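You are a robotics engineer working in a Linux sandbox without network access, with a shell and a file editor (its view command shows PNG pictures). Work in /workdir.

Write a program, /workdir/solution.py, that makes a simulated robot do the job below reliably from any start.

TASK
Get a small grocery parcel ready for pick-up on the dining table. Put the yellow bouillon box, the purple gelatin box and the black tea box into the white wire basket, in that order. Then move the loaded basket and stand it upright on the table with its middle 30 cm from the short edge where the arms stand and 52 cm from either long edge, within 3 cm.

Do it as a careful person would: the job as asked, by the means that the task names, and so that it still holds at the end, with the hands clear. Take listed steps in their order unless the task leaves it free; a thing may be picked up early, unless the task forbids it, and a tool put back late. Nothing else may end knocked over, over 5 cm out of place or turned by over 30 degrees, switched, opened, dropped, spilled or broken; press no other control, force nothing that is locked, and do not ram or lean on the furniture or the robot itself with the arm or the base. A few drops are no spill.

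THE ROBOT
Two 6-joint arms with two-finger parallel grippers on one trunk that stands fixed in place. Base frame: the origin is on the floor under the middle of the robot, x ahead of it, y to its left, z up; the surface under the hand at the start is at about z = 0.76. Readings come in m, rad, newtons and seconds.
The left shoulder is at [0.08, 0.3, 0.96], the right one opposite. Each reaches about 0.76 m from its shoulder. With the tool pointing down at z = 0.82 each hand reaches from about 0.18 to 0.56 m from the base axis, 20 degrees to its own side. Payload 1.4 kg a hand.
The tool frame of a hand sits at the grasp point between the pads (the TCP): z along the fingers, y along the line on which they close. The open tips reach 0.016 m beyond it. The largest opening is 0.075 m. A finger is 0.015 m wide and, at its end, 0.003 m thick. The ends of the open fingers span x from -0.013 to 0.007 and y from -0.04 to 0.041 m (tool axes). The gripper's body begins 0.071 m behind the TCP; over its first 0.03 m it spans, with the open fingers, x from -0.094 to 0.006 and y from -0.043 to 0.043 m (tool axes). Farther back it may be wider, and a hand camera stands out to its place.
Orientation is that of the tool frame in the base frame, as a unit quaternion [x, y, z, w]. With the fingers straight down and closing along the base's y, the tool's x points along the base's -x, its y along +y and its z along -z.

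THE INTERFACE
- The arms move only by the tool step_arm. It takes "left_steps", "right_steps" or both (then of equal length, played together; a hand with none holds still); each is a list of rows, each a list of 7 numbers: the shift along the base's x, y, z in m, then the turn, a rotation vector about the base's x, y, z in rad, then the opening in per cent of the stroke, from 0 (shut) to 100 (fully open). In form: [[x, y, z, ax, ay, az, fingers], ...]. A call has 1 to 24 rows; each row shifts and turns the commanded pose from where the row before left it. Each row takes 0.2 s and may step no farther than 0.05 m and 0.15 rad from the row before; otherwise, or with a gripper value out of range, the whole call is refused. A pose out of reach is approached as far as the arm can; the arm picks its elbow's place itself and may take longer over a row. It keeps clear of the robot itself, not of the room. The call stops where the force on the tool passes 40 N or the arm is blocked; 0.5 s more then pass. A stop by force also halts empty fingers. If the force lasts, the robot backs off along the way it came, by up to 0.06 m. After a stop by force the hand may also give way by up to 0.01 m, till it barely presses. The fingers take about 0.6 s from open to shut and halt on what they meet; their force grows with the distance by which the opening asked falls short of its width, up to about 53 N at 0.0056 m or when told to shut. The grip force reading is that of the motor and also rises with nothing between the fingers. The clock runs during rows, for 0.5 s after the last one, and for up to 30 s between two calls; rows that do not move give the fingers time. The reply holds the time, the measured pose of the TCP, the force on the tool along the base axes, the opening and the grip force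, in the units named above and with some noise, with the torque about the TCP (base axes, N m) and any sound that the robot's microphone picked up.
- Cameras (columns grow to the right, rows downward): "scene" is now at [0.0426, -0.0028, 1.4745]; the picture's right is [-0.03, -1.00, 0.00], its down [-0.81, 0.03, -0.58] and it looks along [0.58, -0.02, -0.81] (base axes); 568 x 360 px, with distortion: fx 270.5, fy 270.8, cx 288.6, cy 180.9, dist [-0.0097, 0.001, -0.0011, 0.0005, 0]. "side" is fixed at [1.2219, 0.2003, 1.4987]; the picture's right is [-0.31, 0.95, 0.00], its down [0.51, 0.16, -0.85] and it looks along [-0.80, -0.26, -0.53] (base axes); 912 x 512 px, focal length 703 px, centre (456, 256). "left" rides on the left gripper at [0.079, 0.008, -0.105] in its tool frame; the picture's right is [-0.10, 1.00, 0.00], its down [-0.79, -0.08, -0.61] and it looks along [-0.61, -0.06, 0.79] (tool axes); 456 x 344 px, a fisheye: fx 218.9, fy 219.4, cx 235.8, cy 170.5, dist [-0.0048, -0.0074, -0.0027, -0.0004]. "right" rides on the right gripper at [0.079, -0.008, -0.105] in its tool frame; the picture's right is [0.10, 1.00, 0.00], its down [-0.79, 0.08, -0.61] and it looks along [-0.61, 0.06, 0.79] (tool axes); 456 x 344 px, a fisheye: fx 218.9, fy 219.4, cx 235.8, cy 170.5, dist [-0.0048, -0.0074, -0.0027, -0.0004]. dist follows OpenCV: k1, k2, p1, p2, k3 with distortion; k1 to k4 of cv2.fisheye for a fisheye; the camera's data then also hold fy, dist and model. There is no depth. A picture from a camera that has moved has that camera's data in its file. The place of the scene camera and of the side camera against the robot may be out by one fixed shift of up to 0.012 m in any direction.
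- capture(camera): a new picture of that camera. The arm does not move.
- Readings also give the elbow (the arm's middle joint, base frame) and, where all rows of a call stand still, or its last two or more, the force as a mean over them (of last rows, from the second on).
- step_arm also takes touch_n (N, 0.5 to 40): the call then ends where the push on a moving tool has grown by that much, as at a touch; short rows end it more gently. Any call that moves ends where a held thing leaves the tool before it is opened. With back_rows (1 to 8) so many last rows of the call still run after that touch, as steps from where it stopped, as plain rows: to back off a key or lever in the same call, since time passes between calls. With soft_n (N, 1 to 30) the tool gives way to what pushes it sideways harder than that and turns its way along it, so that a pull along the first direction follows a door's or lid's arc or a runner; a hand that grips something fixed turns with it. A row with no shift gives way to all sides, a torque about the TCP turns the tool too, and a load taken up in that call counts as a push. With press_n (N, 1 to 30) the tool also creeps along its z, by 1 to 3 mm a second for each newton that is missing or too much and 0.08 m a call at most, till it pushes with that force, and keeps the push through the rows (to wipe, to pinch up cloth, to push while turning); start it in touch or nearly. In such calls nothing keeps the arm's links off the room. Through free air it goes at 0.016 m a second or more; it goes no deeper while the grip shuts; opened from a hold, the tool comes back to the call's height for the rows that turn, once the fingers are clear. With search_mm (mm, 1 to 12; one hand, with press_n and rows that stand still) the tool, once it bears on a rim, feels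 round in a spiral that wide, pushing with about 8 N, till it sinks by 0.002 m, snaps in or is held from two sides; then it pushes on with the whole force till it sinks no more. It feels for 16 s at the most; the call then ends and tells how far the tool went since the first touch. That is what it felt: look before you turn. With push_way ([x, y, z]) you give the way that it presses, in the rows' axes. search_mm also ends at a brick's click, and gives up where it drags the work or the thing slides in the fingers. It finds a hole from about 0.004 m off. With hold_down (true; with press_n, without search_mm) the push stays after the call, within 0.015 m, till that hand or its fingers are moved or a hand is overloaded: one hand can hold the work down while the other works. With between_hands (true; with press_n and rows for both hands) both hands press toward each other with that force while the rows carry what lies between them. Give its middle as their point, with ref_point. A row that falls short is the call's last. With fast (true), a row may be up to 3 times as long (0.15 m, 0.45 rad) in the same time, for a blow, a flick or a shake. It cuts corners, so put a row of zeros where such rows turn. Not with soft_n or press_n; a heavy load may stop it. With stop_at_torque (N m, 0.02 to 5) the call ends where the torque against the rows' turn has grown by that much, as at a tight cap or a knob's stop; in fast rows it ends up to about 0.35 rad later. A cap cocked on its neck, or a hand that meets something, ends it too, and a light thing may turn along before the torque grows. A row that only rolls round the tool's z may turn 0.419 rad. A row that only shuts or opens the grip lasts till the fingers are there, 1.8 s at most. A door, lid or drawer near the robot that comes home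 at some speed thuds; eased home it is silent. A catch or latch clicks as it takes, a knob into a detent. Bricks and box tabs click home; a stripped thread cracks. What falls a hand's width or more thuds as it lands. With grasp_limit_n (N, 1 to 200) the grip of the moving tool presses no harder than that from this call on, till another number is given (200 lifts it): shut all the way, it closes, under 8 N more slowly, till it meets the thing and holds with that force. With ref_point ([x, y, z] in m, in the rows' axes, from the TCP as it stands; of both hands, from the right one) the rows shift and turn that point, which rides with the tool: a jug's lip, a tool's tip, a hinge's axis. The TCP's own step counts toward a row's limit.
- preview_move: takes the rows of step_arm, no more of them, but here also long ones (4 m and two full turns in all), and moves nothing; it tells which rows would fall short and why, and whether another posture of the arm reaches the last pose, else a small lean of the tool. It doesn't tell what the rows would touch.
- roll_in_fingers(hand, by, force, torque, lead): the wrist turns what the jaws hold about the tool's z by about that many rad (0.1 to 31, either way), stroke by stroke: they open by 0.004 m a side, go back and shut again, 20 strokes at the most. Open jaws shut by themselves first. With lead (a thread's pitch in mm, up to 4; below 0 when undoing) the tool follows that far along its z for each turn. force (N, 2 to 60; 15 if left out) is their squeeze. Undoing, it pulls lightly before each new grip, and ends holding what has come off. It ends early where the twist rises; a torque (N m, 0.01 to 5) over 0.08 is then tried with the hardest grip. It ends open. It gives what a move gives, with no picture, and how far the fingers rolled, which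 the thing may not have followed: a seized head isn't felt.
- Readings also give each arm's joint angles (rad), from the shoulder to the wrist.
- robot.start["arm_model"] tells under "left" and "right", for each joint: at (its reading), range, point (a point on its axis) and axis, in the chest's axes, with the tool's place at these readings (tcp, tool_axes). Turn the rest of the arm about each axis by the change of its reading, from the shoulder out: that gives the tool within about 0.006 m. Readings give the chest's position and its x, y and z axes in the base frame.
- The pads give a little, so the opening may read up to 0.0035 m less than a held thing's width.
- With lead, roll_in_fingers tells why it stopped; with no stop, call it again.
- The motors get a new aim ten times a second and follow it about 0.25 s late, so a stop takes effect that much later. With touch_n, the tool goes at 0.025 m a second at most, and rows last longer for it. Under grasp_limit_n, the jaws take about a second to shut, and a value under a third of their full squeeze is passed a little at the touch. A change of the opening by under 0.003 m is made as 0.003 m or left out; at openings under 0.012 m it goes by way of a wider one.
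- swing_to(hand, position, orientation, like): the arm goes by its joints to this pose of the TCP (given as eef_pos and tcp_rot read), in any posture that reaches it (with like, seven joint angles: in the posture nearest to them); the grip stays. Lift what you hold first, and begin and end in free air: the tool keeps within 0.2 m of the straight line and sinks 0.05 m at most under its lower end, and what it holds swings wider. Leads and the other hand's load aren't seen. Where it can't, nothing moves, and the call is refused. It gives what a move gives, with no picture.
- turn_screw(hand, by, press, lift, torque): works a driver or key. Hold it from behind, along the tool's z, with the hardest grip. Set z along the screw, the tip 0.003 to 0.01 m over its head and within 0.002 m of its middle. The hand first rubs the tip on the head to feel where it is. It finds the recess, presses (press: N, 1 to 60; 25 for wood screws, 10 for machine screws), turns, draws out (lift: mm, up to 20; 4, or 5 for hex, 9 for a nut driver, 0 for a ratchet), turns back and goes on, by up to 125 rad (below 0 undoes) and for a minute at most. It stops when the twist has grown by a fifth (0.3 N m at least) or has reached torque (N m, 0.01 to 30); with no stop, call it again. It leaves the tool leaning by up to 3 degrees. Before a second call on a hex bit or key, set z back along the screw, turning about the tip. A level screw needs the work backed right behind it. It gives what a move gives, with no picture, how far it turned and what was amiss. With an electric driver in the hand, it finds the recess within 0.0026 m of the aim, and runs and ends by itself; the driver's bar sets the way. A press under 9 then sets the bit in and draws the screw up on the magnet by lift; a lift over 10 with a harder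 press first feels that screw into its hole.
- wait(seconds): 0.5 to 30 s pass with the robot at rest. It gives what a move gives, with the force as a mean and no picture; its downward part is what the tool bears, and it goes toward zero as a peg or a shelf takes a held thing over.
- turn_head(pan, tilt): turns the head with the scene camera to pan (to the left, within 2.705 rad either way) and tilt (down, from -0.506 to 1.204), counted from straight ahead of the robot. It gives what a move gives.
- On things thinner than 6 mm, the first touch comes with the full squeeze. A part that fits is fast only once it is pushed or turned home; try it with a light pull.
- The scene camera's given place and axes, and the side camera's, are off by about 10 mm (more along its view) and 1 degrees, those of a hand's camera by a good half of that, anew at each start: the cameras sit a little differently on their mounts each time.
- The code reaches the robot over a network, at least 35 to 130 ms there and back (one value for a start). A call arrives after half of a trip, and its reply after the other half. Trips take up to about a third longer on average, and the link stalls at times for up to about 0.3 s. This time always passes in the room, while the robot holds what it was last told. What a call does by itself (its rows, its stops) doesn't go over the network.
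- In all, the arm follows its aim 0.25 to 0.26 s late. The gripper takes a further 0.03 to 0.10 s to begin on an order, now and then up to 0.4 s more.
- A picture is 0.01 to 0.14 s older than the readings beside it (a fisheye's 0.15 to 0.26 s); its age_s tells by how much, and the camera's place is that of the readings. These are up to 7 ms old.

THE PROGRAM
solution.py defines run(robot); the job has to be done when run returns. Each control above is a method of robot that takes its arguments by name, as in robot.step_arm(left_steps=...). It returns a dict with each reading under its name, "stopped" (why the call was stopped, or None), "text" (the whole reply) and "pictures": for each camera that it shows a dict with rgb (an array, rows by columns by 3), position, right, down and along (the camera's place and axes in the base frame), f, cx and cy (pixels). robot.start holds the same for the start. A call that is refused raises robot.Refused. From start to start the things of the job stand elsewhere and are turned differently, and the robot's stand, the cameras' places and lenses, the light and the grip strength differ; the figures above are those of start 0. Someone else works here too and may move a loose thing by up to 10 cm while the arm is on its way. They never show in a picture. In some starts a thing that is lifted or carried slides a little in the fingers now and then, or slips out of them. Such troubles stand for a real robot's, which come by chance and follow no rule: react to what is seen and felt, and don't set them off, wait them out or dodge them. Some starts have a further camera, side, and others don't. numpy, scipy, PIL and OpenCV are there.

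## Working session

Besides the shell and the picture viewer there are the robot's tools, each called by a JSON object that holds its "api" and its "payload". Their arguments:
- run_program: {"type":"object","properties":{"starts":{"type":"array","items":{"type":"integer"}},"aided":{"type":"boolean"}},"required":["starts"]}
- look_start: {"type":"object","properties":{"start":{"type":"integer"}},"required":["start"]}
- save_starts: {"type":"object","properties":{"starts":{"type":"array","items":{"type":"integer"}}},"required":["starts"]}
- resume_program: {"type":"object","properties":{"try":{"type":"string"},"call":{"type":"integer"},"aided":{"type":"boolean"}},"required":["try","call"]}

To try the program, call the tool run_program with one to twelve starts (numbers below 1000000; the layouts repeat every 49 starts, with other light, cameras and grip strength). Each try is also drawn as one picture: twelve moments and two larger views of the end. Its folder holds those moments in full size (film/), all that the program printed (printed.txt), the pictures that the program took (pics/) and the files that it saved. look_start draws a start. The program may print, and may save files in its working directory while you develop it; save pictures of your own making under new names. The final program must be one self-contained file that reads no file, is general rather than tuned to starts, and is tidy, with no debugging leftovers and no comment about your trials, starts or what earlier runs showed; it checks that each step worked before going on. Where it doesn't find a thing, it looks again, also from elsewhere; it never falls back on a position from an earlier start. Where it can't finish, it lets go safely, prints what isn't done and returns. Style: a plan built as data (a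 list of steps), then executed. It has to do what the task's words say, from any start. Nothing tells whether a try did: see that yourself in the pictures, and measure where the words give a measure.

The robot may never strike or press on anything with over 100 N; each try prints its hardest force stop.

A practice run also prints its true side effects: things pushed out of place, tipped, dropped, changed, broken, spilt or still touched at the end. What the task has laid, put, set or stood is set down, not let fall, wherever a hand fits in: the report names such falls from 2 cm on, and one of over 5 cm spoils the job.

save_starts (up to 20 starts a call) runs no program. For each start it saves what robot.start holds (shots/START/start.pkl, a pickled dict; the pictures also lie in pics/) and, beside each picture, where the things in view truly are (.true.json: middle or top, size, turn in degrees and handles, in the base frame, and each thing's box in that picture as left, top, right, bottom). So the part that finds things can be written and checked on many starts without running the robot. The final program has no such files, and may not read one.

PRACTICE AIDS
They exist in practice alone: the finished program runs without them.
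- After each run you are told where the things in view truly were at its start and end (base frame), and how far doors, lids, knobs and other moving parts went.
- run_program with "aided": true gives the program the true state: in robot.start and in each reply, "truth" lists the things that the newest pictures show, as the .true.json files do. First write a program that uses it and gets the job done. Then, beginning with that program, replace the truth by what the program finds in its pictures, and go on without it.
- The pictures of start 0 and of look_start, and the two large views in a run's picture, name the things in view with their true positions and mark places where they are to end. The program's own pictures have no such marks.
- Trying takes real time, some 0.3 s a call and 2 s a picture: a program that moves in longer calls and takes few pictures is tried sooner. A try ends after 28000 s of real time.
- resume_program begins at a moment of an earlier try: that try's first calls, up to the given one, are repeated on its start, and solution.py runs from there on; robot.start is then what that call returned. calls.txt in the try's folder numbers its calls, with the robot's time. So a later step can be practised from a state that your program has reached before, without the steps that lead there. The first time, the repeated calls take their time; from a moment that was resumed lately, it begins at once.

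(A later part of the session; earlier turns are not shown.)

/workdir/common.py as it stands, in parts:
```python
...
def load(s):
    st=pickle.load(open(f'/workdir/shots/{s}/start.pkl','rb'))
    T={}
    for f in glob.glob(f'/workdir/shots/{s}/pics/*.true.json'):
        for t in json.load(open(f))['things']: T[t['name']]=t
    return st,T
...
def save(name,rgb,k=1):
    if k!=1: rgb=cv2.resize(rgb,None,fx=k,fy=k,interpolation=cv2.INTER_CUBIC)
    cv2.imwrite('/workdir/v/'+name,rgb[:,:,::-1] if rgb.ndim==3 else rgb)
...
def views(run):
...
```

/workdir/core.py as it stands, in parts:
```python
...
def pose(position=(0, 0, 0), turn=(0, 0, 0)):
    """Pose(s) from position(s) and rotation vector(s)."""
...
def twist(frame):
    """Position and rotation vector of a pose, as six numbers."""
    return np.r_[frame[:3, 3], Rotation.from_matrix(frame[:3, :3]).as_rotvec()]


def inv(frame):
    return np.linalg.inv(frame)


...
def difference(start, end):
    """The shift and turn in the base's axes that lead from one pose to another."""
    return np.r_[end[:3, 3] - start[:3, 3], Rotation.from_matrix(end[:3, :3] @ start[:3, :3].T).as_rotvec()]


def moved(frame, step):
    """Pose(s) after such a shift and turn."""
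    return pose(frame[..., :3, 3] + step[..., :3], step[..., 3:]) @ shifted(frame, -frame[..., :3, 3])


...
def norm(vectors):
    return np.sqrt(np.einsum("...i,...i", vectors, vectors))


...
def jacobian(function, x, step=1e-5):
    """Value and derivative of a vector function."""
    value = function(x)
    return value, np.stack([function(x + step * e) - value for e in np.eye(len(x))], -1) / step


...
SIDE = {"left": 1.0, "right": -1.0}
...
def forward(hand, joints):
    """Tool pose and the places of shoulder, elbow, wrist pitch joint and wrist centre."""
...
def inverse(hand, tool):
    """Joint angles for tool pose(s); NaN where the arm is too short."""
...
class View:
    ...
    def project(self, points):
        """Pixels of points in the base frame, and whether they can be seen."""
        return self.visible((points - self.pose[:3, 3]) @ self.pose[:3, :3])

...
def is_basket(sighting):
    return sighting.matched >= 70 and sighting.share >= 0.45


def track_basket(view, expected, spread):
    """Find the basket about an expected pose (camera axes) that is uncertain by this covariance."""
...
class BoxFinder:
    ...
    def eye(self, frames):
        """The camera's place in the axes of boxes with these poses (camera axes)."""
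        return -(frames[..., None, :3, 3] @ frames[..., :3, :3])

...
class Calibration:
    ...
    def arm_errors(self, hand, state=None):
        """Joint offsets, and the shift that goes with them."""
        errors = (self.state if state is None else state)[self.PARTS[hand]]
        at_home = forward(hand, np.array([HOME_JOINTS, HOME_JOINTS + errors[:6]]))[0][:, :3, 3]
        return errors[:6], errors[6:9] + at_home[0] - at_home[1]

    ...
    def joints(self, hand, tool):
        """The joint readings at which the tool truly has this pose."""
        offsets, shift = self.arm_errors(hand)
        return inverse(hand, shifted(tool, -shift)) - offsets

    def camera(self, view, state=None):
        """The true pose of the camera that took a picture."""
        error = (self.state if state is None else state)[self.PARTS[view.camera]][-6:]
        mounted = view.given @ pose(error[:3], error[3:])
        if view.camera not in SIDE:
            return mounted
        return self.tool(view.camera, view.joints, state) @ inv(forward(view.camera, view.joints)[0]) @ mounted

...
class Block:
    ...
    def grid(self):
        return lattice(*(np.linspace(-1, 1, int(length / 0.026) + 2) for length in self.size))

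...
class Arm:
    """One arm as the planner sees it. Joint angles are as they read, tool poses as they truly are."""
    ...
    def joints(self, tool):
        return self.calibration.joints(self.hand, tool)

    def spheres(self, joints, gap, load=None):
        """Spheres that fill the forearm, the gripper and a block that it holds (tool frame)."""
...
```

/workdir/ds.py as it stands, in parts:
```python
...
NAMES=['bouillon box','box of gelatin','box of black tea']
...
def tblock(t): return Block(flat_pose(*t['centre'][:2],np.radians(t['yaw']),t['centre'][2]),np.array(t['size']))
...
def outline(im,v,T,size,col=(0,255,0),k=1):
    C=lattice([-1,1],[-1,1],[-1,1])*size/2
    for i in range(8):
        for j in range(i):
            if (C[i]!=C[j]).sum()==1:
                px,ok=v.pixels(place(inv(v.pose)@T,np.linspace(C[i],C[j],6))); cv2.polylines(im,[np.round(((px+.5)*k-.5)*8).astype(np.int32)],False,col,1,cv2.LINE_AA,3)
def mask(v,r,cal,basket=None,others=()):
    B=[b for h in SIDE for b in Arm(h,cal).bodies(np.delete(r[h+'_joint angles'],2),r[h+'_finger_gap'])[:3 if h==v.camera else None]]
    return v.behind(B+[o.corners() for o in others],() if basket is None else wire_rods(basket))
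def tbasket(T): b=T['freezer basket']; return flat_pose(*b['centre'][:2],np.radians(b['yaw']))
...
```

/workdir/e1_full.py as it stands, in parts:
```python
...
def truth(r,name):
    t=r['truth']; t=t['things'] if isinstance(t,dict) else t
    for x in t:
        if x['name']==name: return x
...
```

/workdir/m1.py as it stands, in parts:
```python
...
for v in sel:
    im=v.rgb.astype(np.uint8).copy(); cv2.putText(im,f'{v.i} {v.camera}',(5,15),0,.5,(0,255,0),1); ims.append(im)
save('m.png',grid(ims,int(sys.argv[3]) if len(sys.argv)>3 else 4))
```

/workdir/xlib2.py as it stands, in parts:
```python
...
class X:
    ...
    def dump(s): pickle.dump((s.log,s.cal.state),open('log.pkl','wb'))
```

```bash
cd /workdir; cat > cmd.py <<'E'
from common import *
from core import *
import sys
log,_=pickle.load(open(f'runs/{sys.argv[1]}/log.pkl','rb')); h=sys.argv[2]; a,b=map(int,sys.argv[3:5])
def meas(r): return pose(r[h+'_eef_pos'],Rotation.from_quat(r[h+'_tcp_rot']).as_rotvec())
C=meas(log[0][2])
for i,(n,k,r) in enumerate(log):
    if n=='step_arm':
        rows=k.get(h+'_steps',[])
        for row in rows: C=moved(C,np.array(row[:6]))
        if a<=i<=b and rows:
            q=np.delete(r[h+'_joint angles'],2)
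            print(i,len(rows),r['time_s'],'cmd',C[:3,3].round(3),'miss',(1000*difference(C,meas(r))[:3]).round(),'dq',np.degrees(q-inverse(h,C)).round(1),'q',q,'F',r[h+'_wrist_force'],r['stopped'] and 'STOP')
        if r['stopped']: C=meas(r)
    elif a<=i<=b: print(i,n,k)
E
python3 cmd.py 012_start0 right 176 256 | grep -v capture
```

```text
177 13 271.9 cmd [ 0.697 -0.311  0.844] miss [1. 1. 5.] dq [ 0.2  0.  -1.2  1.4  0.4 -0.2] q [-0.155  1.244  0.592  0.609  0.883 -0.497] F [-6.5, 1.5, 0.9] None
178 2 272.9 cmd [ 0.694 -0.311  0.841] miss [ 0.  1. -1.] dq [ 0.2  0.2 -0.3  0.3  0.4 -0.2] q [-0.157  1.232  0.646  0.576  0.88  -0.499] F [-7.7, 2.6, 0.4] None
179 2 273.8 cmd [ 0.696 -0.31   0.846] miss [ 1.  1. -2.] dq [ 0.1  0.8 -1.1  0.6  0.3 -0.3] q [-0.157  1.25   0.597  0.606  0.881 -0.499] F [6.4, -1.3, -1.4] None
180 2 274.8 cmd [ 0.696 -0.309  0.85 ] miss [-2.  1. -9.] dq [ 0.1  1.2 -1.   1.1  0.3 -0.4] q [-0.155  1.236  0.632  0.59   0.881 -0.499] F [-6.6, 0.8, -1.7] None
184 20 280.3 cmd [ 0.24  -0.4    1.043] miss [-1.  1. -9.] dq [-0.1  0.2  1.8 -0.7 -0.2 -0.1] q [-0.504 -0.353  1.888  1.293  1.573  0.003] F [0.6, 2.1, -4.7] None
186 15 284.5 cmd [ 0.604 -0.323  0.96 ] miss [-4. -3.  3.] dq [-0.3 -0.6  0.1  0.9  0.3  0.2] q [-0.075  0.73   0.955  0.881  1.435 -0.19 ] F [-6.7, 1.2, -2.5] None
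188 2 286.5 cmd [ 0.604 -0.323  0.96 ] miss [-4. -3.  3.] dq [-0.3 -0.6  0.1  0.9  0.2  0.1] q [-0.075  0.73   0.955  0.881  1.433 -0.192] F [-4.8, 0.3, -0.7] None
189 3 287.7 cmd [ 0.645 -0.317  0.931] miss [1. 1. 8.] dq [ 0.3 -0.2 -1.3  0.8  0.5  0.5] q [-0.087  0.894  0.806  0.791  1.288 -0.248] F [5.0, 0.1, 3.3] None
192 9 290.6 cmd [ 0.719 -0.294  0.843] miss [ -4.   1. -10.] dq [ 0.1  1.2 -0.9  1.4  0.2  0.2] q [-0.134  1.358  0.464  0.552  0.862 -0.424] F [11.7, -1.5, -0.3] None
193 2 291.5 cmd [ 0.72  -0.293  0.855] miss [ 1. -0. -5.] dq [ 0.   2.1 -3.3  1.7  0.1  0.1] q [-0.133  1.337  0.457  0.543  0.864 -0.424] F [9.6, -1.3, -1.0] None
194 2 292.5 cmd [ 0.72  -0.293  0.855] miss [ 2. -1. -2.] dq [-0.   1.9 -3.4  1.7  0.1  0.1] q [-0.133  1.333  0.459  0.536  0.864 -0.424] F [10.2, -1.3, -0.2] None
195 2 293.4 cmd [ 0.721 -0.292  0.855] miss [-1. -1. -8.] dq [-0.1  2.4 -3.5  2.3  0.1  0.1] q [-0.133  1.342  0.456  0.545  0.864 -0.422] F [9.8, -1.4, -0.4] None
199 21 299.2 cmd [ 0.24  -0.4    1.043] miss [-1.  1. -7.] dq [-0.   0.5  1.3 -0.3 -0.3 -0.3] q [-0.503 -0.349  1.88   1.3    1.571  0.   ] F [-0.3, 1.6, -4.0] None
201 14 303.3 cmd [ 0.581 -0.341  0.993] miss [-0. -2.  9.] dq [-0.2 -0.6 -0.7  0.3 -0.   0.2] q [-0.066  0.78   0.686  1.171  1.532 -0.335] F [5.4, 0.6, 3.8] None
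203 2 305.5 cmd [ 0.581 -0.341  0.993] miss [-1. -2.  5.] dq [-0.2 -0.5 -0.2  0.3 -0.   0.2] q [-0.066  0.782  0.695  1.171  1.532 -0.335] F [3.9, 0.4, 4.5] None
204 4 306.9 cmd [ 0.627 -0.327  0.945] miss [-0. -0.  8.] dq [ 0.1 -0.7 -0.5  0.5  0.6  0.2] q [-0.086  0.911  0.674  0.997  1.342 -0.389] F [0.9, 0.8, 0.9] None
208 16 311.7 cmd [ 0.24  -0.4    1.043] miss [ 2. -0. -5.] dq [ 0.1  0.6  0.7 -0.7 -0.1  0. ] q [-0.501 -0.347  1.869  1.293  1.574  0.005] F [-0.1, 1.1, -2.1] None
210 16 316.1 cmd [ 0.61  -0.3    0.971] miss [-5. -2. -1.] dq [-0.2 -0.5  0.6  0.7 -0.4  0.3] q [ 0.075  0.576  1.269  0.613  1.63  -0.833] F [-3.0, -0.2, -0.6] None
212 2 317.9 cmd [ 0.61  -0.3    0.971] miss [-5. -1. -1.] dq [-0.2 -0.5  0.6  0.7 -0.4  0.3] q [ 0.075  0.576  1.269  0.613  1.63  -0.833] F [-5.3, -1.4, -2.3] None
213 4 319.3 cmd [ 0.646 -0.298  0.935] miss [-3. -0.  1.] dq [ 0.1 -0.6  0.4  0.5  0.6 -0.4] q [ 0.016  0.766  1.063  0.63   1.44  -0.744] F [-6.0, -1.4, -1.1] None
216 10 322.3 cmd [ 0.702 -0.309  0.842] miss [ -5.   1. -17.] dq [ 0.2  2.5 -2.2  2.2  0.5 -0.6] q [-0.15   1.353  0.449  0.688  0.895 -0.492] F [11.7, -0.9, -2.3] None
217 2 323.7 cmd [ 0.705 -0.309  0.855] miss [4. 1. 6.] dq [ 0.2  1.6 -4.5  2.4  0.4 -0.2] q [-0.15   1.3    0.445  0.658  0.89  -0.48 ] F [3.0, -0.7, 0.8] STOP
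219 21 328.6 cmd [ 0.24  -0.4    1.043] miss [2. 1. 2.] dq [ 0.8  0.5 -0.8  0.4  0.5 -0.1] q [-0.489 -0.349  1.843  1.312  1.585  0.003] F [-0.5, 1.5, -5.5] None
221 17 333.2 cmd [ 0.618 -0.3    0.959] miss [ 2. -1. 18.] dq [ 0.1 -0.5 -2.5  1.5  0.6 -1.4] q [0.115 0.815 0.813 0.897 2.025 0.192] F [0.8, -0.6, 2.3] None
223 2 335.2 cmd [ 0.618 -0.3    0.959] miss [ 2. -2. 18.] dq [ 0.1 -0.4 -2.5  1.5  0.6 -1.5] q [0.115 0.817 0.813 0.897 2.025 0.19 ] F [0.1, -0.4, 1.5] None
224 3 336.3 cmd [ 0.636 -0.301  0.933] miss [ 2. -1. 17.] dq [ 0.2 -0.5 -2.6  1.8  1.1 -0.6] q [0.068 0.881 0.778 0.852 1.843 0.086] F [-0.7, 0.0, 0.7] None
227 16 340.6 cmd [ 0.698 -0.316  0.842] miss [ 3. -1. 17.] dq [-0.  -2.6  2.4 -1.8  0.2  0.4] q [-0.169  1.189  0.688  0.518  0.874 -0.489] F [-3.8, 1.2, 0.7] None
228 2 341.6 cmd [ 0.694 -0.312  0.832] miss [ 3. -2. 16.] dq [-0.2 -2.4  2.1 -1.6  0.1  0.2] q [-0.166  1.215  0.66   0.555  0.874 -0.494] F [-7.7, 1.4, 0.9] None
229 2 342.5 cmd [ 0.694 -0.312  0.832] miss [ 3. -2. 16.] dq [-0.2 -2.4  2.1 -1.6 -0.1 -0.1] q [-0.166  1.215  0.66   0.555  0.874 -0.494] F [-0.3, -0.7, 0.6] None
230 2 343.4 cmd [ 0.694 -0.312  0.832] miss [ 3. -2. 17.] dq [-0.1 -2.5  2.1 -1.8 -0.1 -0.1] q [-0.164  1.213  0.661  0.55   0.878 -0.489] F [0.5, -0.1, 0.2] None
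233 3 345.4 cmd [ 0.7   -0.315  0.835] miss [ 3. -4. 13.] dq [-0.3 -1.4  0.7 -0.7 -0.3 -0.3] q [-0.162  1.21   0.675  0.51   0.925 -0.436] F [0.2, -0.9, 0.0] None
234 2 346.4 cmd [ 0.699 -0.314  0.83 ] miss [ 4. -5. 18.] dq [-0.3 -1.8  0.4 -0.4  0.2 -0.2] q [-0.162  1.211  0.672  0.513  0.925 -0.44 ] F [-1.3, -0.9, 0.5] None
235 2 347.3 cmd [ 0.698 -0.312  0.826] miss [ 5. -5. 17.] dq [-0.3 -1.5 -0.3 -0.2  0.4 -0.3] q [-0.162  1.223  0.665  0.51   0.92  -0.44 ] F [2.3, -0.2, 1.1] None
236 2 348.3 cmd [ 0.697 -0.312  0.827] miss [ 4. -5. 14.] dq [-0.3 -1.2 -0.3 -0.2  0.4 -0.5] q [-0.161  1.22   0.675  0.508  0.92  -0.44 ] F [1.3, -1.2, 1.5] None
237 6 350.0 cmd [ 0.695 -0.312  0.779] miss [ 4. -4. 19.] dq [-0.3 -2.9  2.3 -1.8  0.1 -0.2] q [-0.161  1.25   0.792  0.354  0.916 -0.435] F [1.7, -0.9, 1.2] None
238 2 350.9 cmd [ 0.698 -0.315  0.786] miss [ 3. -2. 14.] dq [-0.2 -2.4  2.1 -1.4  0.   0.2] q [-0.161  1.262  0.757  0.384  0.922 -0.436] F [2.8, 0.0, 0.1] None
239 2 351.9 cmd [ 0.7   -0.316  0.787] miss [ 3. -2. 14.] dq [-0.2 -2.2  1.7 -1.1 -0.1  0.2] q [-0.164  1.265  0.749  0.382  0.916 -0.44 ] F [-2.4, 1.7, 1.5] None
240 2 352.8 cmd [ 0.7   -0.315  0.786] miss [ 2. -2. 15.] dq [-0.3 -2.2  2.  -1.2 -0.2  0.1] q [-0.161  1.264  0.756  0.377  0.922 -0.44 ] F [-1.1, -0.8, 0.2] None
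241 2 354.4 cmd [ 0.7   -0.315  0.786] miss [ 3. -3. 15.] dq [-0.3 -2.   1.2 -0.9 -0.2  0.2] q [-0.161  1.269  0.742  0.382  0.923 -0.438] F [-2.4, 0.4, 1.0] None
242 6 356.1 cmd [ 0.702 -0.315  0.84 ] miss [ -3.  -1. -10.] dq [-0.2  0.2  1.5 -1.   0.2  0.1] q [-0.159  1.237  0.675  0.513  0.929 -0.44 ] F [3.0, -1.5, -2.5] None
245 6 358.8 cmd [ 0.59  -0.383  0.842] miss [-1. -0. -3.] dq [-0.1 -0.3  1.5 -1.7  0.1  0.3] q [-0.346  0.934  1.171  0.658  0.73  -0.906] F [-5.2, 3.6, -3.6] None
248 6 362.3 cmd [ 0.503 -0.4    0.864] miss [ 3. -3.  2.] dq [-0.2  0.5 -1.4  0.5  0.   0.1] q [-0.469  0.813  1.276  1.061  0.628 -1.388] F [5.0, -2.9, -1.3] None
249 2 363.2 cmd [ 0.504 -0.396  0.86 ] miss [ 2. -5.  4.] dq [-0.6  0.6 -1.7  1.5 -0.5 -0.3] q [-0.464  0.815  1.283  1.054  0.628 -1.389] F [3.7, -3.2, -0.7] None
250 2 364.2 cmd [ 0.503 -0.396  0.858] miss [ 1. -3.  2.] dq [-0.6  0.2 -0.6  0.5 -0.8 -0.5] q [-0.461  0.806  1.309  1.031  0.632 -1.384] F [4.6, -4.9, -0.3] None
251 2 365.1 cmd [ 0.505 -0.398  0.86 ] miss [-0. -2.  4.] dq [-0.6 -0.3 -0.   0.5 -1.  -0.4] q [-0.463  0.808  1.292  1.054  0.632 -1.384] F [-2.7, 1.6, -1.6] None
254 6 367.8 cmd [ 0.501 -0.396  0.808] miss [ 4. -4. 14.] dq [-0.6 -1.7 -0.1  0.3 -1.  -0.3] q [-0.463  0.859  1.372  0.906  0.632 -1.382] F [0.5, -1.6, 1.4] None
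255 2 368.9 cmd [ 0.501 -0.396  0.808] miss [ 3. -4. 14.] dq [-0.6 -1.6  0.   0.2 -1.  -0.3] q [-0.463  0.86   1.374  0.904  0.632 -1.382] F [0.6, -0.4, 0.4] None
256 6 370.6 cmd [ 0.505 -0.398  0.862] miss [-1. -1.  1.] dq [-0.5  0.4 -0.4  0.7 -1.  -0.5] q [-0.461  0.813  1.286  1.058  0.632 -1.386] F [0.2, -0.6, -2.0] None
```

```bash
cd /workdir; cat ds.py; python3 - <<'E'
import pickle
log,_=pickle.load(open('runs/012_start0/log.pkl','rb'))
for i in (243,244,246,247,252,253):
    n,k,r=log[i]; print(i,k,[(t['centre'],t['yaw'],t.get('tilt')) for t in r['truth'] if 'tea' in t['name']])
print([t for t in log[247][2]['truth'] if 'tea' in t['name']])
E
```

```text
from common import *; from core import *
NAMES=['bouillon box','box of gelatin','box of black tea']
RUNS=[r for r in sorted(os.listdir('runs')) if r.startswith('010')]
def tblock(t): return Block(flat_pose(*t['centre'][:2],np.radians(t['yaw']),t['centre'][2]),np.array(t['size']))
MINE=dict(zip(NAMES,CARTONS))
def err(T,t):
    b=tblock(t); return np.r_[(T-b.pose)[:3,3]*1000,np.degrees(wrap(yaw_of(T)-yaw_of(b.pose),np.pi))]
def outline(im,v,T,size,col=(0,255,0),k=1):
    C=lattice([-1,1],[-1,1],[-1,1])*size/2
    for i in range(8):
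        for j in range(i):
            if (C[i]!=C[j]).sum()==1:
                px,ok=v.pixels(place(inv(v.pose)@T,np.linspace(C[i],C[j],6))); cv2.polylines(im,[np.round(((px+.5)*k-.5)*8).astype(np.int32)],False,col,1,cv2.LINE_AA,3)
def mask(v,r,cal,basket=None,others=()):
    B=[b for h in SIDE for b in Arm(h,cal).bodies(np.delete(r[h+'_joint angles'],2),r[h+'_finger_gap'])[:3 if h==v.camera else None]]
    return v.behind(B+[o.corners() for o in others],() if basket is None else wire_rods(basket))
def tbasket(T): b=T['freezer basket']; return flat_pose(*b['centre'][:2],np.radians(b['yaw']))
def ttable(t): p=t.get('top') or t['centre']; return flat_pose(p[0],p[1],np.radians(t['yaw']+90))@pose((-.72,0,0))
243 {'camera': 'scene'} [([0.691, -0.313, 0.825], 39.0, 1)]
244 {'camera': 'right'} [([0.691, -0.313, 0.825], 39.0, 1)]
246 {'camera': 'scene'} [([0.565, -0.371, 0.804], 50.0, 5)]
247 {'camera': 'right'} [([0.568, -0.372, 0.806], 50.0, 4)]
252 {'camera': 'scene'} [([0.505, -0.4, 0.846], 61.0, 0)]
253 {'camera': 'right'} [([0.505, -0.4, 0.846], 61.0, 0)]
[{'name': 'box of black tea', 'centre': [0.568, -0.372, 0.806], 'size': [0.12, 0.065, 0.075], 'yaw': 50.0, 'tilt': 4, 'foot_top_z': [0.765, 0.848]}]
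```

```bash
cd /workdir; cat > ov.py <<'E'
from ds import *
import sys
run=sys.argv[1]; ids=list(map(int,sys.argv[2].split(','))); k=float(sys.argv[4]) if len(sys.argv)>4 else 1
c,vs,log=views(run); S=pickle.load(open(f'runs/{run}/states.pkl','rb')); ims=[]
for v in vs:
    if v.i not in ids: continue
    c.state=S[min([j for j in S if j>v.i] or [v.i])]; v.pose=c.camera(v)
    im=cv2.resize(np.clip(255*(v.rgb/255)**.7,0,255).astype(np.uint8),None,fx=k,fy=k,interpolation=cv2.INTER_CUBIC)
    for n in NAMES:
        if n in v.truth: b=tblock(v.truth[n]); outline(im,v,b.pose,b.size,k=k)
    cv2.putText(im,f'{v.i} {v.camera}',(5,15),0,.5,(0,255,0),1); ims.append(im)
save('m.png',grid(ims,int(sys.argv[3])))
E
python3 ov.py 012_start0 182,197,202,206,244,247,253,232,226 3
```

```text
(no output)
```

View /workdir/v/m.png

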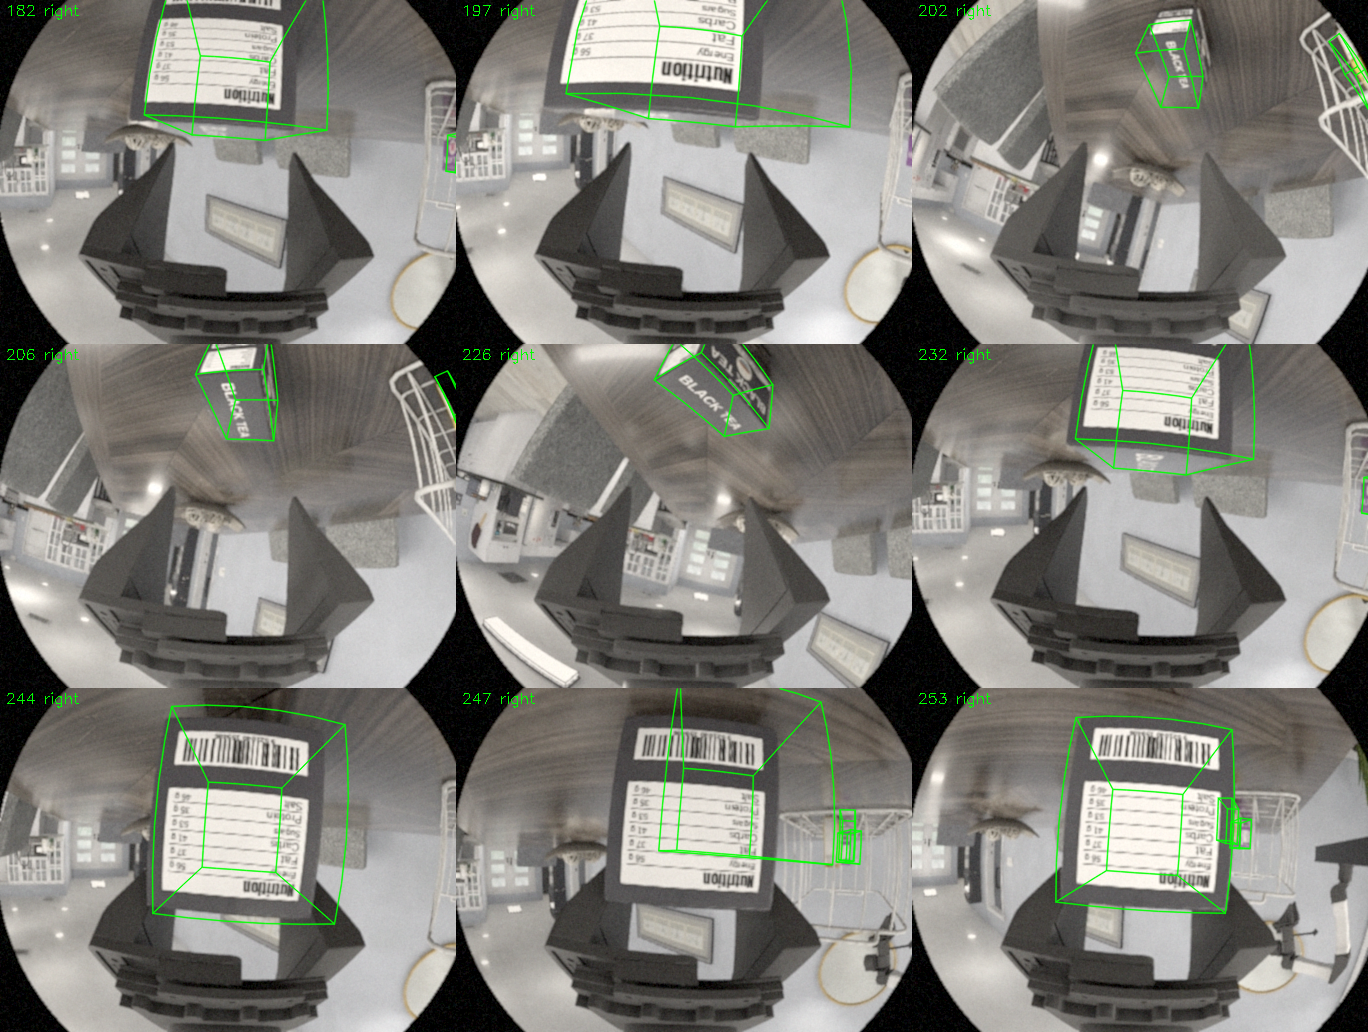

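```bash
cd /workdir; cat > j1.py <<'E'
from ds import *
import sys
# true camera pose from the basket, as joint residuals
out=[]
for run in sys.argv[1:]:
    c,vs,log=views(run); T={}
    for v in vs:
        T.update(v.truth)
        if v.camera not in SIDE or 'freezer basket' not in v.truth: continue
        b=v.truth['freezer basket']
        if abs(b['centre'][2]-.845)>.002: continue
        B=tbasket(v.truth); h=v.camera
        m=mask(v,v.last,c,None,[tblock(T[n]) for n in NAMES if n in T])
        exp=inv(v.pose)@B
        J=jacobian(lambda x: twist(inv(exp)@inv(c.tool(h,v.joints+x)@inv(c.tool(h,v.joints))@v.pose)@B),np.zeros(6))[1]
        sg=np.radians([.3,.5,.5,2,2,2]); spread=J@np.diag(sg**2)@J.T+np.diag([.001]*3+[.005]*3)**2
        s=track_basket(m,exp,spread)
        if not is_basket(s): continue
        R=inv(s.information+np.eye(6))+np.diag([.001]*3+[.003,.003,.006])**2
        r=twist(inv(exp)@s.pose); P=np.diag(sg**2); x=P@J.T@np.linalg.solve(J@P@J.T+R,r)
        tool=c.tool(h,v.joints); e=(c.tool(h,v.joints+x)-tool)[:3,3]*1000
        out.append((run,v.i,h,v.joints,x,e,s.matched,v.last[h+'_finger_gap'],v.last[h+'_grip_force'],c.arm_errors(h)[0]))
pickle.dump(out,open(f'/tmp/j_{sys.argv[1]}.pkl','wb'))
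for o in out:
    if len(sys.argv)==2: print(o[1],o[2][0],o[3].round(2),np.degrees(o[4]).round(1),o[5].round(),o[6],o[8])
E
python3 j1.py 012_start0; grep ' look right' runs/012_start0/notes.txt | awk '{print $1,$4}' | tr '\n' ' '
```

```text
7 l [ 0.99 -0.54  2.36  0.39  2.14  0.35] [ 0.1 -0.   0.2  0.1 -0.  -0. ] [-1.  0. -1.] 291 0.1
9 l [ 0.24 -0.07  2.26  0.09  1.11  1.62] [ 0.1 -0.1  0.1 -0.  -0.2 -0.1] [-1. -1.  0.] 224 0.2
11 l [-0.12  0.41  0.96  1.37  0.73  1.26] [ 0.1 -0.1  0.   0.2 -0.2 -0.2] [-1. -1.  1.] 281 0.0
13 l [1.15 0.45 1.3  1.18 2.44 1.35] [ 0.1  0.1  0.2  0.1 -0.2  0.3] [-1. -0. -2.] 315 0.0
15 l [ 0.52  0.62  0.8   1.38  1.61 -1.64] [ 0.1 -0.1  0.   0.   0.1  0.1] [-1. -1.  0.] 305 0.1
17 l [-0.23 -0.29  2.2   0.64  0.73 -1.62] [ 0.1 -0.1 -0.  -0.1  0.1  0.2] [ 0. -0.  1.] 210 0.0
19 l [ 1.13 -0.44  2.36  0.22  2.37 -1.65] [ 0.  -0.1  0.1 -0.2  0.2 -0.1] [-0.  1.  1.] 282 0.0
25 r [-0.21 -0.47  2.38  0.35  0.67 -1.6 ] [ 0.   0.  -0.  -0.2  0.3  0.2] [ 1. -1.  0.] 241 0.1
27 r [-0.03  0.52  0.68  1.45  0.87 -1.68] [-0.2 -1.3 -0.9 -0.9  0.1  0.3] [-1. -2. 18.] 287 0.1
29 r [ 1.12  0.23  1.97  0.09  2.3  -1.54] [-0.   0.   0.2 -0.1  0.1 -0.4] [ 0. -1. -1.] 294 0.1
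31 r [1.23 0.32 1.05 1.31 2.35 0.57] [ 0.   0.   0.   0.2 -0.1 -0.1] [-1. -0. -1.] 197 0.0
33 r [ 1.13 -0.36  2.23  0.22  2.21  1.64] [ 0.1 -0.2  0.1  0.3 -0.3 -0.3] [-2. -0. -0.] 265 0.1
35 r [-0.14 -0.1   2.22  0.12  0.61  1.65] [-0.  -0.1 -0.1  0.1 -0.2  0.1] [-0. -0.  1.] 266 0.0
37 r [0.38 0.81 0.89 1.34 0.75 1.66] [-0.1 -0.3 -0.1  0.1  0.3 -0.4] [-0. -1.  2.] 206 0.1
43 l [0.03 0.28 1.44 1.25 1.73 0.21] [-0.1 -0.3  0.1  0.1 -0.2  0.1] [-1. -0.  1.] 197 0.1
48 r [ 0.18  0.59  1.09  1.02  1.71 -0.17] [-0.  -0.   0.   0.  -0.1  0.1] [-0.  0.  0.] 164 0.1
51 l [-0.13  0.42  1.24  1.13  1.66  0.32] [-0.1 -0.2 -0.1  0.2 -0.3  0.1] [-1. -1.  1.] 77 0.0
55 l [-0.16  0.55  1.17  1.18  1.55  0.48] [ 0.2 -0.1 -0.   0.1 -0.2  0.1] [-0. -2.  1.] 75 0.0
74 l [0.34 1.   0.61 1.32 1.16 1.95] [-0.   0.   0.  -0.   0.2  0.2] [ 0.  0. -1.] 168 15.1
77 l [0.34 1.   0.61 1.32 1.16 1.95] [ 0.   0.  -0.  -0.1  0.2  0.2] [ 1.  0. -0.] 168 14.7
83 l [0.49 1.16 0.61 1.22 1.29 1.98] [-0.   0.1  0.  -0.1  0.2  0.1] [ 0.  1. -1.] 123 14.8
89 l [0.49 1.16 0.61 1.21 1.29 1.99] [-0.   0.1  0.  -0.   0.3  0.1] [ 0.  1. -2.] 120 0.0
95 r [-0.26  0.25  1.52  1.08  1.44 -0.07] [ 0.   0.1 -0.  -0.2  0.   0.3] [ 1.  0. -0.] 111 0.1
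99 r [-0.27  0.25  1.6   0.96  1.38 -0.12] [ 0.2  0.1  0.  -0.2 -0.1  0.2] [ 1.  1. -1.] 114 0.1
136 l [-0.32  0.39  1.24  1.38  1.14 -0.18] [-0.1 -0.3 -0.1  0.2  0.2  0. ] [-1.  1.  2.] 237 0.1
140 l [-0.22  0.84  0.87  1.44  0.88 -0.29] [-0.1 -0.2 -0.1  0.   0.2  0.1] [0. 1. 1.] 193 0.1
143 r [-0.07  0.53  1.17  1.24  1.    0.22] [-0.  -0.   0.  -0.1  0.1 -0.1] [ 0. -1. -0.] 196 0.1
149 r [0.08 0.85 0.94 1.2  0.79 0.3 ] [-0.  -0.   0.1  0.3  0.1 -0.4] [-1. -1. -1.] 225 0.1
172 r [ 0.12  0.68  0.98  1.09  1.7  -1.02] [-0.   0.   0.1 -0.  -0.1  0.3] [-0.  0. -1.] 206 0.0
176 r [ 0.05  0.83  0.88  0.96  1.49 -0.88] [ 0.3 -0.1  0.2 -0.   0.1  0. ] [-0.  3. -0.] 124 0.1
211 r [ 0.08  0.58  1.27  0.61  1.63 -0.83] [-0.  -0.  -0.1  0.3  0.1  0.3] [-1. -0. -0.] 107 0.1
215 r [ 0.02  0.77  1.06  0.63  1.44 -0.74] [ 0.2 -0.   0.1  0.1  0.2  0.3] [-1.  2. -1.] 80 0.1
261 r [-0.24  0.47  1.23  1.38  1.56 -0.06] [-0.  -0.1 -0.  -0.  -0.   0.3] [0. 0. 1.] 128 0.0
265 r [-0.21  0.61  1.1   1.39  1.55 -0.34] [-0.  -0.1 -0.  -0.  -0.   0.3] [ 0. -0.  1.] 159 0.1
284 r [0.57 0.82 0.64 1.5  1.79 1.38] [ 0.1 -0.   0.3 -0.   0.  -0.1] [-1.  0. -1.] 80 14.6
287 r [0.57 0.82 0.64 1.5  1.79 1.38] [ 0.1  0.   0.3 -0.   0.  -0. ] [-1.  0. -1.] 80 14.9
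297 r [0.52 1.   0.74 1.49 1.55 1.66] [-0.  -0.1  0.2  0.1  0.3  0.1] [-1. -2. -1.] 94 0.0
305 l [-0.22 -0.1   2.    0.72  1.25  0.18] [-0.1 -0.  -0.1  0.1 -0.  -0. ] [0. 1. 1.] 93 0.0
309 l [-0.02  0.07  2.1   0.3   1.02  0.32] [-0.  -0.  -0.1  0.2  0.1 -0.1] [0. 0. 0.] 113 0.1
318 r [-0.13  0.18  2.21 -0.03  0.82  0.65] [-0.  -0.   0.1 -0.2  0.1  0.1] [ 0. -0.  0.] 82 0.1
46 False 48 True 95 True 99 True 102 False 111 False 115 False 121 False 125 False 131 False 143 True 149 True 172 True 176 True 182 False 187 False 191 False 197 False 202 False 206 False 211 True 215 True 222 False 226 False 232 False 244 False 247 False 253 False 257 False 261 True 265 True 269 False 280 False 284 False 287 False 293 False 297 True 312 False 318 True 
```

```bash
cd /workdir; python3 ov.py 012_start0 46,102,111,115,121,125,131,187,312 3; python3 cmd.py 012_start0 right 96 127 | grep -v capture
```

```text
96 2 160.9 cmd [ 0.423 -0.373  0.986] miss [-2. -1. -1.] dq [-0.2 -0.3  0.6 -0.1  0.1  0. ] q [-0.255  0.246  1.524  1.063  1.436 -0.072] F [-1.5, 0.0, 0.6] None
97 2 161.8 cmd [ 0.429 -0.376  0.964] miss [0. 0. 3.] dq [ 0.2 -0.5 -0.2  0.1  0.3  0.3] q [-0.272  0.251  1.595  0.955  1.382 -0.115] F [1.7, 0.4, 2.1] None
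100 12 165.2 cmd [ 0.45  -0.382  0.844] miss [ 2. -1.  3.] dq [ 0.1 -0.3 -0.6  0.4  0.4  0.3] q [-0.422  0.321  2.194  0.005  0.908 -0.524] F [1.0, 0.6, 1.8] None
103 2 167.1 cmd [ 0.456 -0.386  0.847] miss [-2.  0. -0.] dq [ 0.1 -0.4  0.4  0.1  0.6  0.1] q [-0.428  0.335  2.169  0.03   0.901 -0.543] F [-1.7, 2.4, -0.3] None
104 2 168.1 cmd [ 0.458 -0.385  0.848] miss [ 0. -0.  1.] dq [ 0.1 -0.2 -0.1  0.2  0.4 -0.1] q [-0.426  0.339  2.162  0.019  0.894 -0.541] F [-0.3, 0.4, 0.7] None
105 2 169.2 cmd [ 0.453 -0.384  0.846] miss [ 3. -1.  2.] dq [ 0.   0.2 -0.8  0.4  0.  -0.2] q [-0.428  0.339  2.164  0.03   0.892 -0.541] F [1.7, -0.8, 1.3] None
106 6 170.9 cmd [ 0.451 -0.383  0.799] miss [ 3. -1.  4.] dq [ 0.  -0.4 -0.6  0.9  0.  -0.3] q [-0.428  0.461  2.222 -0.147  0.892 -0.543] F [0.3, 0.1, 2.5] None
107 2 171.8 cmd [ 0.454 -0.385  0.8  ] miss [1. 0. 2.] dq [ 0.  -0.3 -0.2  0.4 -0.3 -0.2] q [-0.426  0.466  2.222 -0.162  0.894 -0.536] F [-2.9, 0.0, 1.5] None
108 2 174.8 cmd [ 0.454 -0.385  0.8  ] miss [ 2. -0.  2.] dq [ 0.1 -0.3 -0.1 -0.1  0.1 -0. ] q [-0.424  0.466  2.224 -0.171  0.901 -0.532] F [1.1, -1.0, 1.1] None
109 6 176.6 cmd [ 0.458 -0.386  0.852] miss [ -6.   3. -10.] dq [ 0.1  0.9  0.6  0.2  0.1 -0. ] q [-0.424  0.344  2.176  0.024  0.901 -0.532] F [0.6, 0.6, -3.7] None
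112 24 183.0 cmd [0.549 0.103 1.1  ] miss [-2. -2. -9.] dq [-0.1  0.2  0.4  1.4 -0.1 -0.4] q [0.565 0.796 0.679 0.552 1.1   0.054] F [7.0, 3.9, 2.9] None
113 8 185.2 cmd [0.547 0.154 0.961] miss [-1. -4. -2.] dq [-0.2  0.3 -0.8  1.9 -0.1 -0. ] q [ 0.658  1.07   0.569  0.565  1.178 -0.093] F [4.6, 3.7, 2.5] None
116 7 188.0 cmd [0.536 0.16  0.848] miss [-2. -4. -4.] dq [-0.2  0.9 -2.   2.5 -0.   0.2] q [ 0.695  1.265  0.532  0.571  1.23  -0.211] F [-6.3, -5.2, -1.0] None
117 2 189.0 cmd [0.535 0.161 0.858] miss [ -4.  -6. -15.] dq [-0.1  0.6  0.7  1.1  0.4  0.1] q [ 0.695  1.227  0.616  0.525  1.229 -0.211] F [-11.5, -9.2, -1.5] None
118 2 189.9 cmd [0.537 0.164 0.859] miss [-1. -5. -9.] dq [-0.2  0.4  0.2  0.8  0.5  0. ] q [ 0.693  1.25   0.56   0.534  1.223 -0.211] F [-10.7, -7.7, -1.1] None
119 2 190.9 cmd [0.535 0.162 0.858] miss [ -2.  -5. -12.] dq [-0.2  0.8  0.1  1.   0.3 -0.1] q [ 0.695  1.241  0.583  0.536  1.223 -0.211] F [3.2, 1.5, -0.8] None
122 6 193.6 cmd [0.535 0.163 0.809] miss [-2. -4.  0.] dq [-0.1 -0.9  1.   1.   0.3 -0.1] q [ 0.696  1.253  0.712  0.382  1.223 -0.211] F [-8.8, -6.8, 0.5] None
123 2 194.7 cmd [0.535 0.163 0.809] miss [-1. -2.  2.] dq [-0.1 -0.7  0.6  0.5  0.   0. ] q [ 0.696  1.257  0.705  0.374  1.218 -0.209] F [-4.2, -3.3, 0.5] None
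124 6 196.5 cmd [0.536 0.164 0.867] miss [ 1. -1. -9.] dq [-0.1  1.3 -0.8  0.1  0.   0. ] q [ 0.696  1.243  0.553  0.525  1.218 -0.209] F [10.6, 7.1, -0.4] None
126 24 202.5 cmd [ 0.432 -0.326  1.06 ] miss [5. 1. 0.] dq [ 0.3  0.9 -1.  -0.1 -0.  -0.1] q [-0.089  0.112  1.431  1.065  1.471 -0.183] F [1.1, 1.2, 0.3] None
127 12 205.5 cmd [ 0.24  -0.4    1.043] miss [4. 0. 1.] dq [ 0.5  0.2 -0.3 -0.5 -0.1  0.3] q [-0.494 -0.354  1.852  1.297  1.574  0.01 ] F [2.1, 0.2, 2.7] None
```

View /workdir/v/m.png

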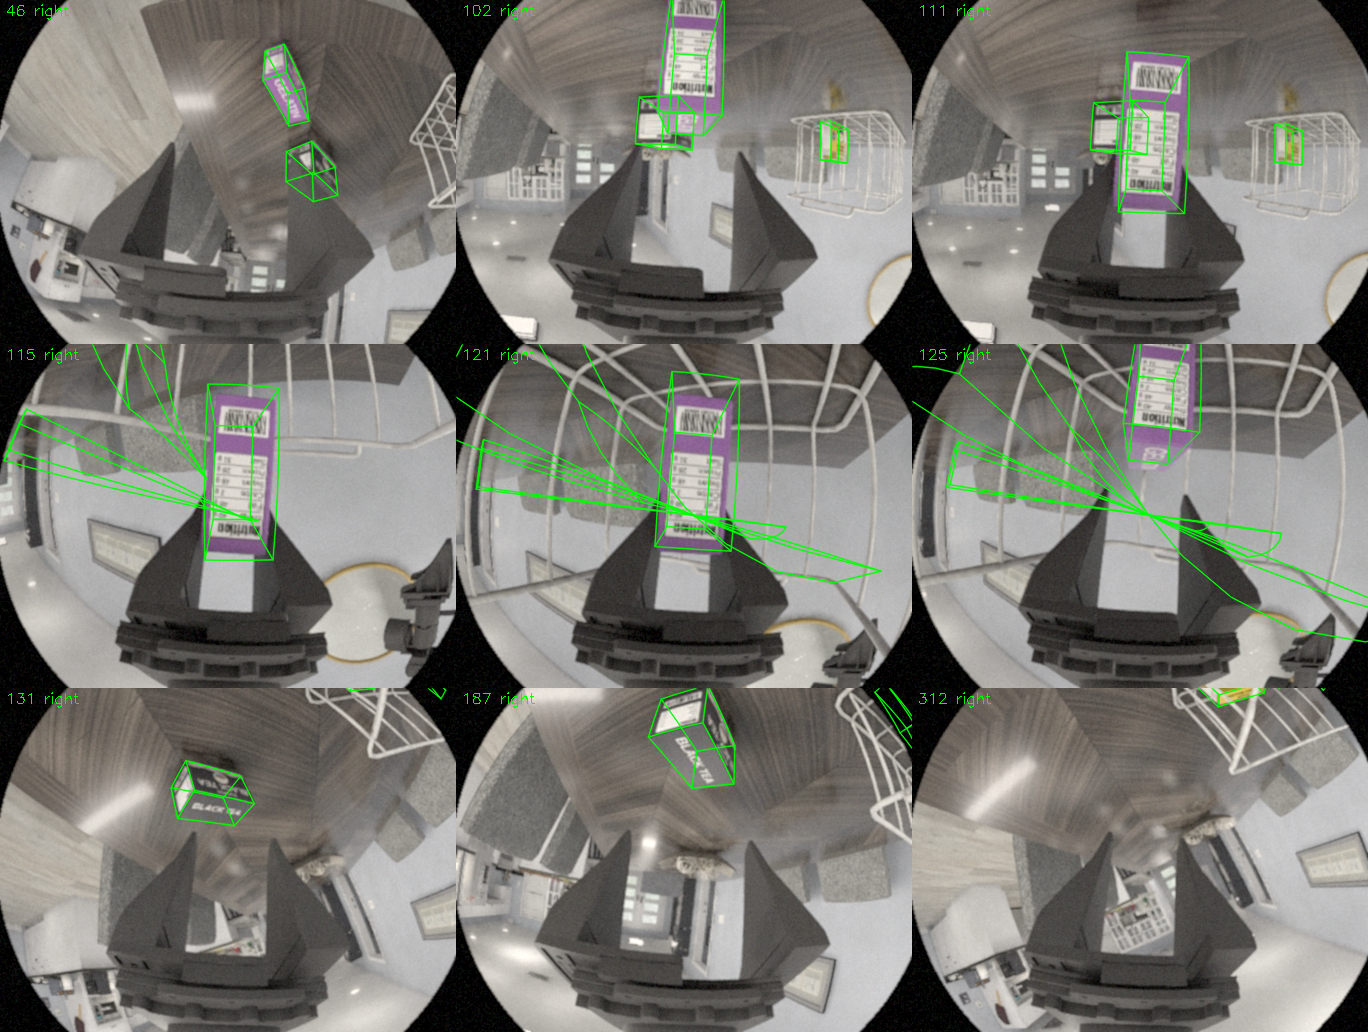

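```bash
cd /workdir; cat > j2.py <<'E'
from ds import *
import sys
for run in sys.argv[1:]:
    c,vs,log=views(run); s=''
    for h in SIDE:
        V=[v for v in vs if v.camera==h]
        M=np.array([inv(forward(h,v.joints)[0])@v.given for v in V]); ref=np.median(M[:,:3,3],0)
        for v,m in zip(V,M):
            d=forward(h,v.joints)[0][:3,:3]@(m[:3,3]-ref)*1000
            if norm(d)>2.5: s+=f' {v.i}{h[0]}:{d.round().astype(int).tolist()}q3={v.joints[2]:.2f}'
    print(run,len(vs),s)
E
python3 j2.py 012_start0 012_start1 $(ls runs | grep ^010); python3 - <<'E'
import pickle
log,_=pickle.load(open('/workdir/runs/012_start0/log.pkl','rb'))
print({k:v for k,v in log[247][2]['pictures']['right'].items() if k!='rgb'}, log[247][2]['taken'])
E
```

```text
012_start0 128 
012_start1 91 
010_start0 53 
010_start1 42  13l:[-1, 0, -3]q3=1.96
010_start12 42 
010_start13 47 
010_start29 48 
010_start32 53 
010_start4 47 
010_start41 77 
010_start48 58 
010_start6 67  157r:[0, 1, 2]q3=0.99
010_start7 79 
010_start9 64 
{'position': array([ 0.5018, -0.4829,  0.8411]), 'right': array([-0.7543,  0.6529,  0.0702]), 'down': array([ 0.0623, -0.0353,  0.9974]), 'along': array([ 0.6537,  0.7567, -0.0141]), 'f': 218.9, 'cx': 235.8, 'cy': 170.5, 'fy': 219.4, 'dist': array([-0.0048, -0.0074, -0.0027, -0.0004]), 'model': 'fisheye', 'age_s': 0.228} 
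```

```bash
cd /workdir; cat > ov2.py <<'E'
from ds import *
import sys
run=sys.argv[1]; ids=list(map(int,sys.argv[2].split(','))); k=3; h=sys.argv[4]
c,vs,log=views(run); ims=[]
for v in vs:
    if v.i not in ids: continue
    im=cv2.resize(np.clip(255*(v.rgb/255)**.55,0,255).astype(np.uint8),None,fx=k,fy=k,interpolation=cv2.INTER_CUBIC)
    q=np.delete(v.last[h+'_joint angles'],2); A=Arm(h,c); P,r=A.spheres(q,v.last[h+'_finger_gap'])
    off,sh=c.arm_errors(h); L=forward(h,q+off)[1]+sh
    for p in v.project(P[5:])[0]: cv2.circle(im,tuple(np.round((p+.5)*k).astype(int)),2,(255,0,0),-1)
    cv2.polylines(im,[np.round((v.project(L)[0]+.5)*k).astype(np.int32)],False,(0,120,255),2)
    for n in NAMES:
        if n in v.truth: b=tblock(v.truth[n]); outline(im,v,b.pose,b.size,k=k)
    x,y=np.round(v.project(A.tool(q)[None,:3,3])[0][0]*k).astype(int); x=max(x-150,0); y=max(y-130,0)
    im=im[y:y+450,x:x+450].copy()
    cv2.putText(im,f'{v.i} {v.camera}',(5,15),0,.5,(0,255,0),1); ims.append(im)
save('m.png',grid(ims,int(sys.argv[3])))
E
python3 ov2.py 012_start0 181,196,231,243,246,252 3 right
```

```text
(no output)
```

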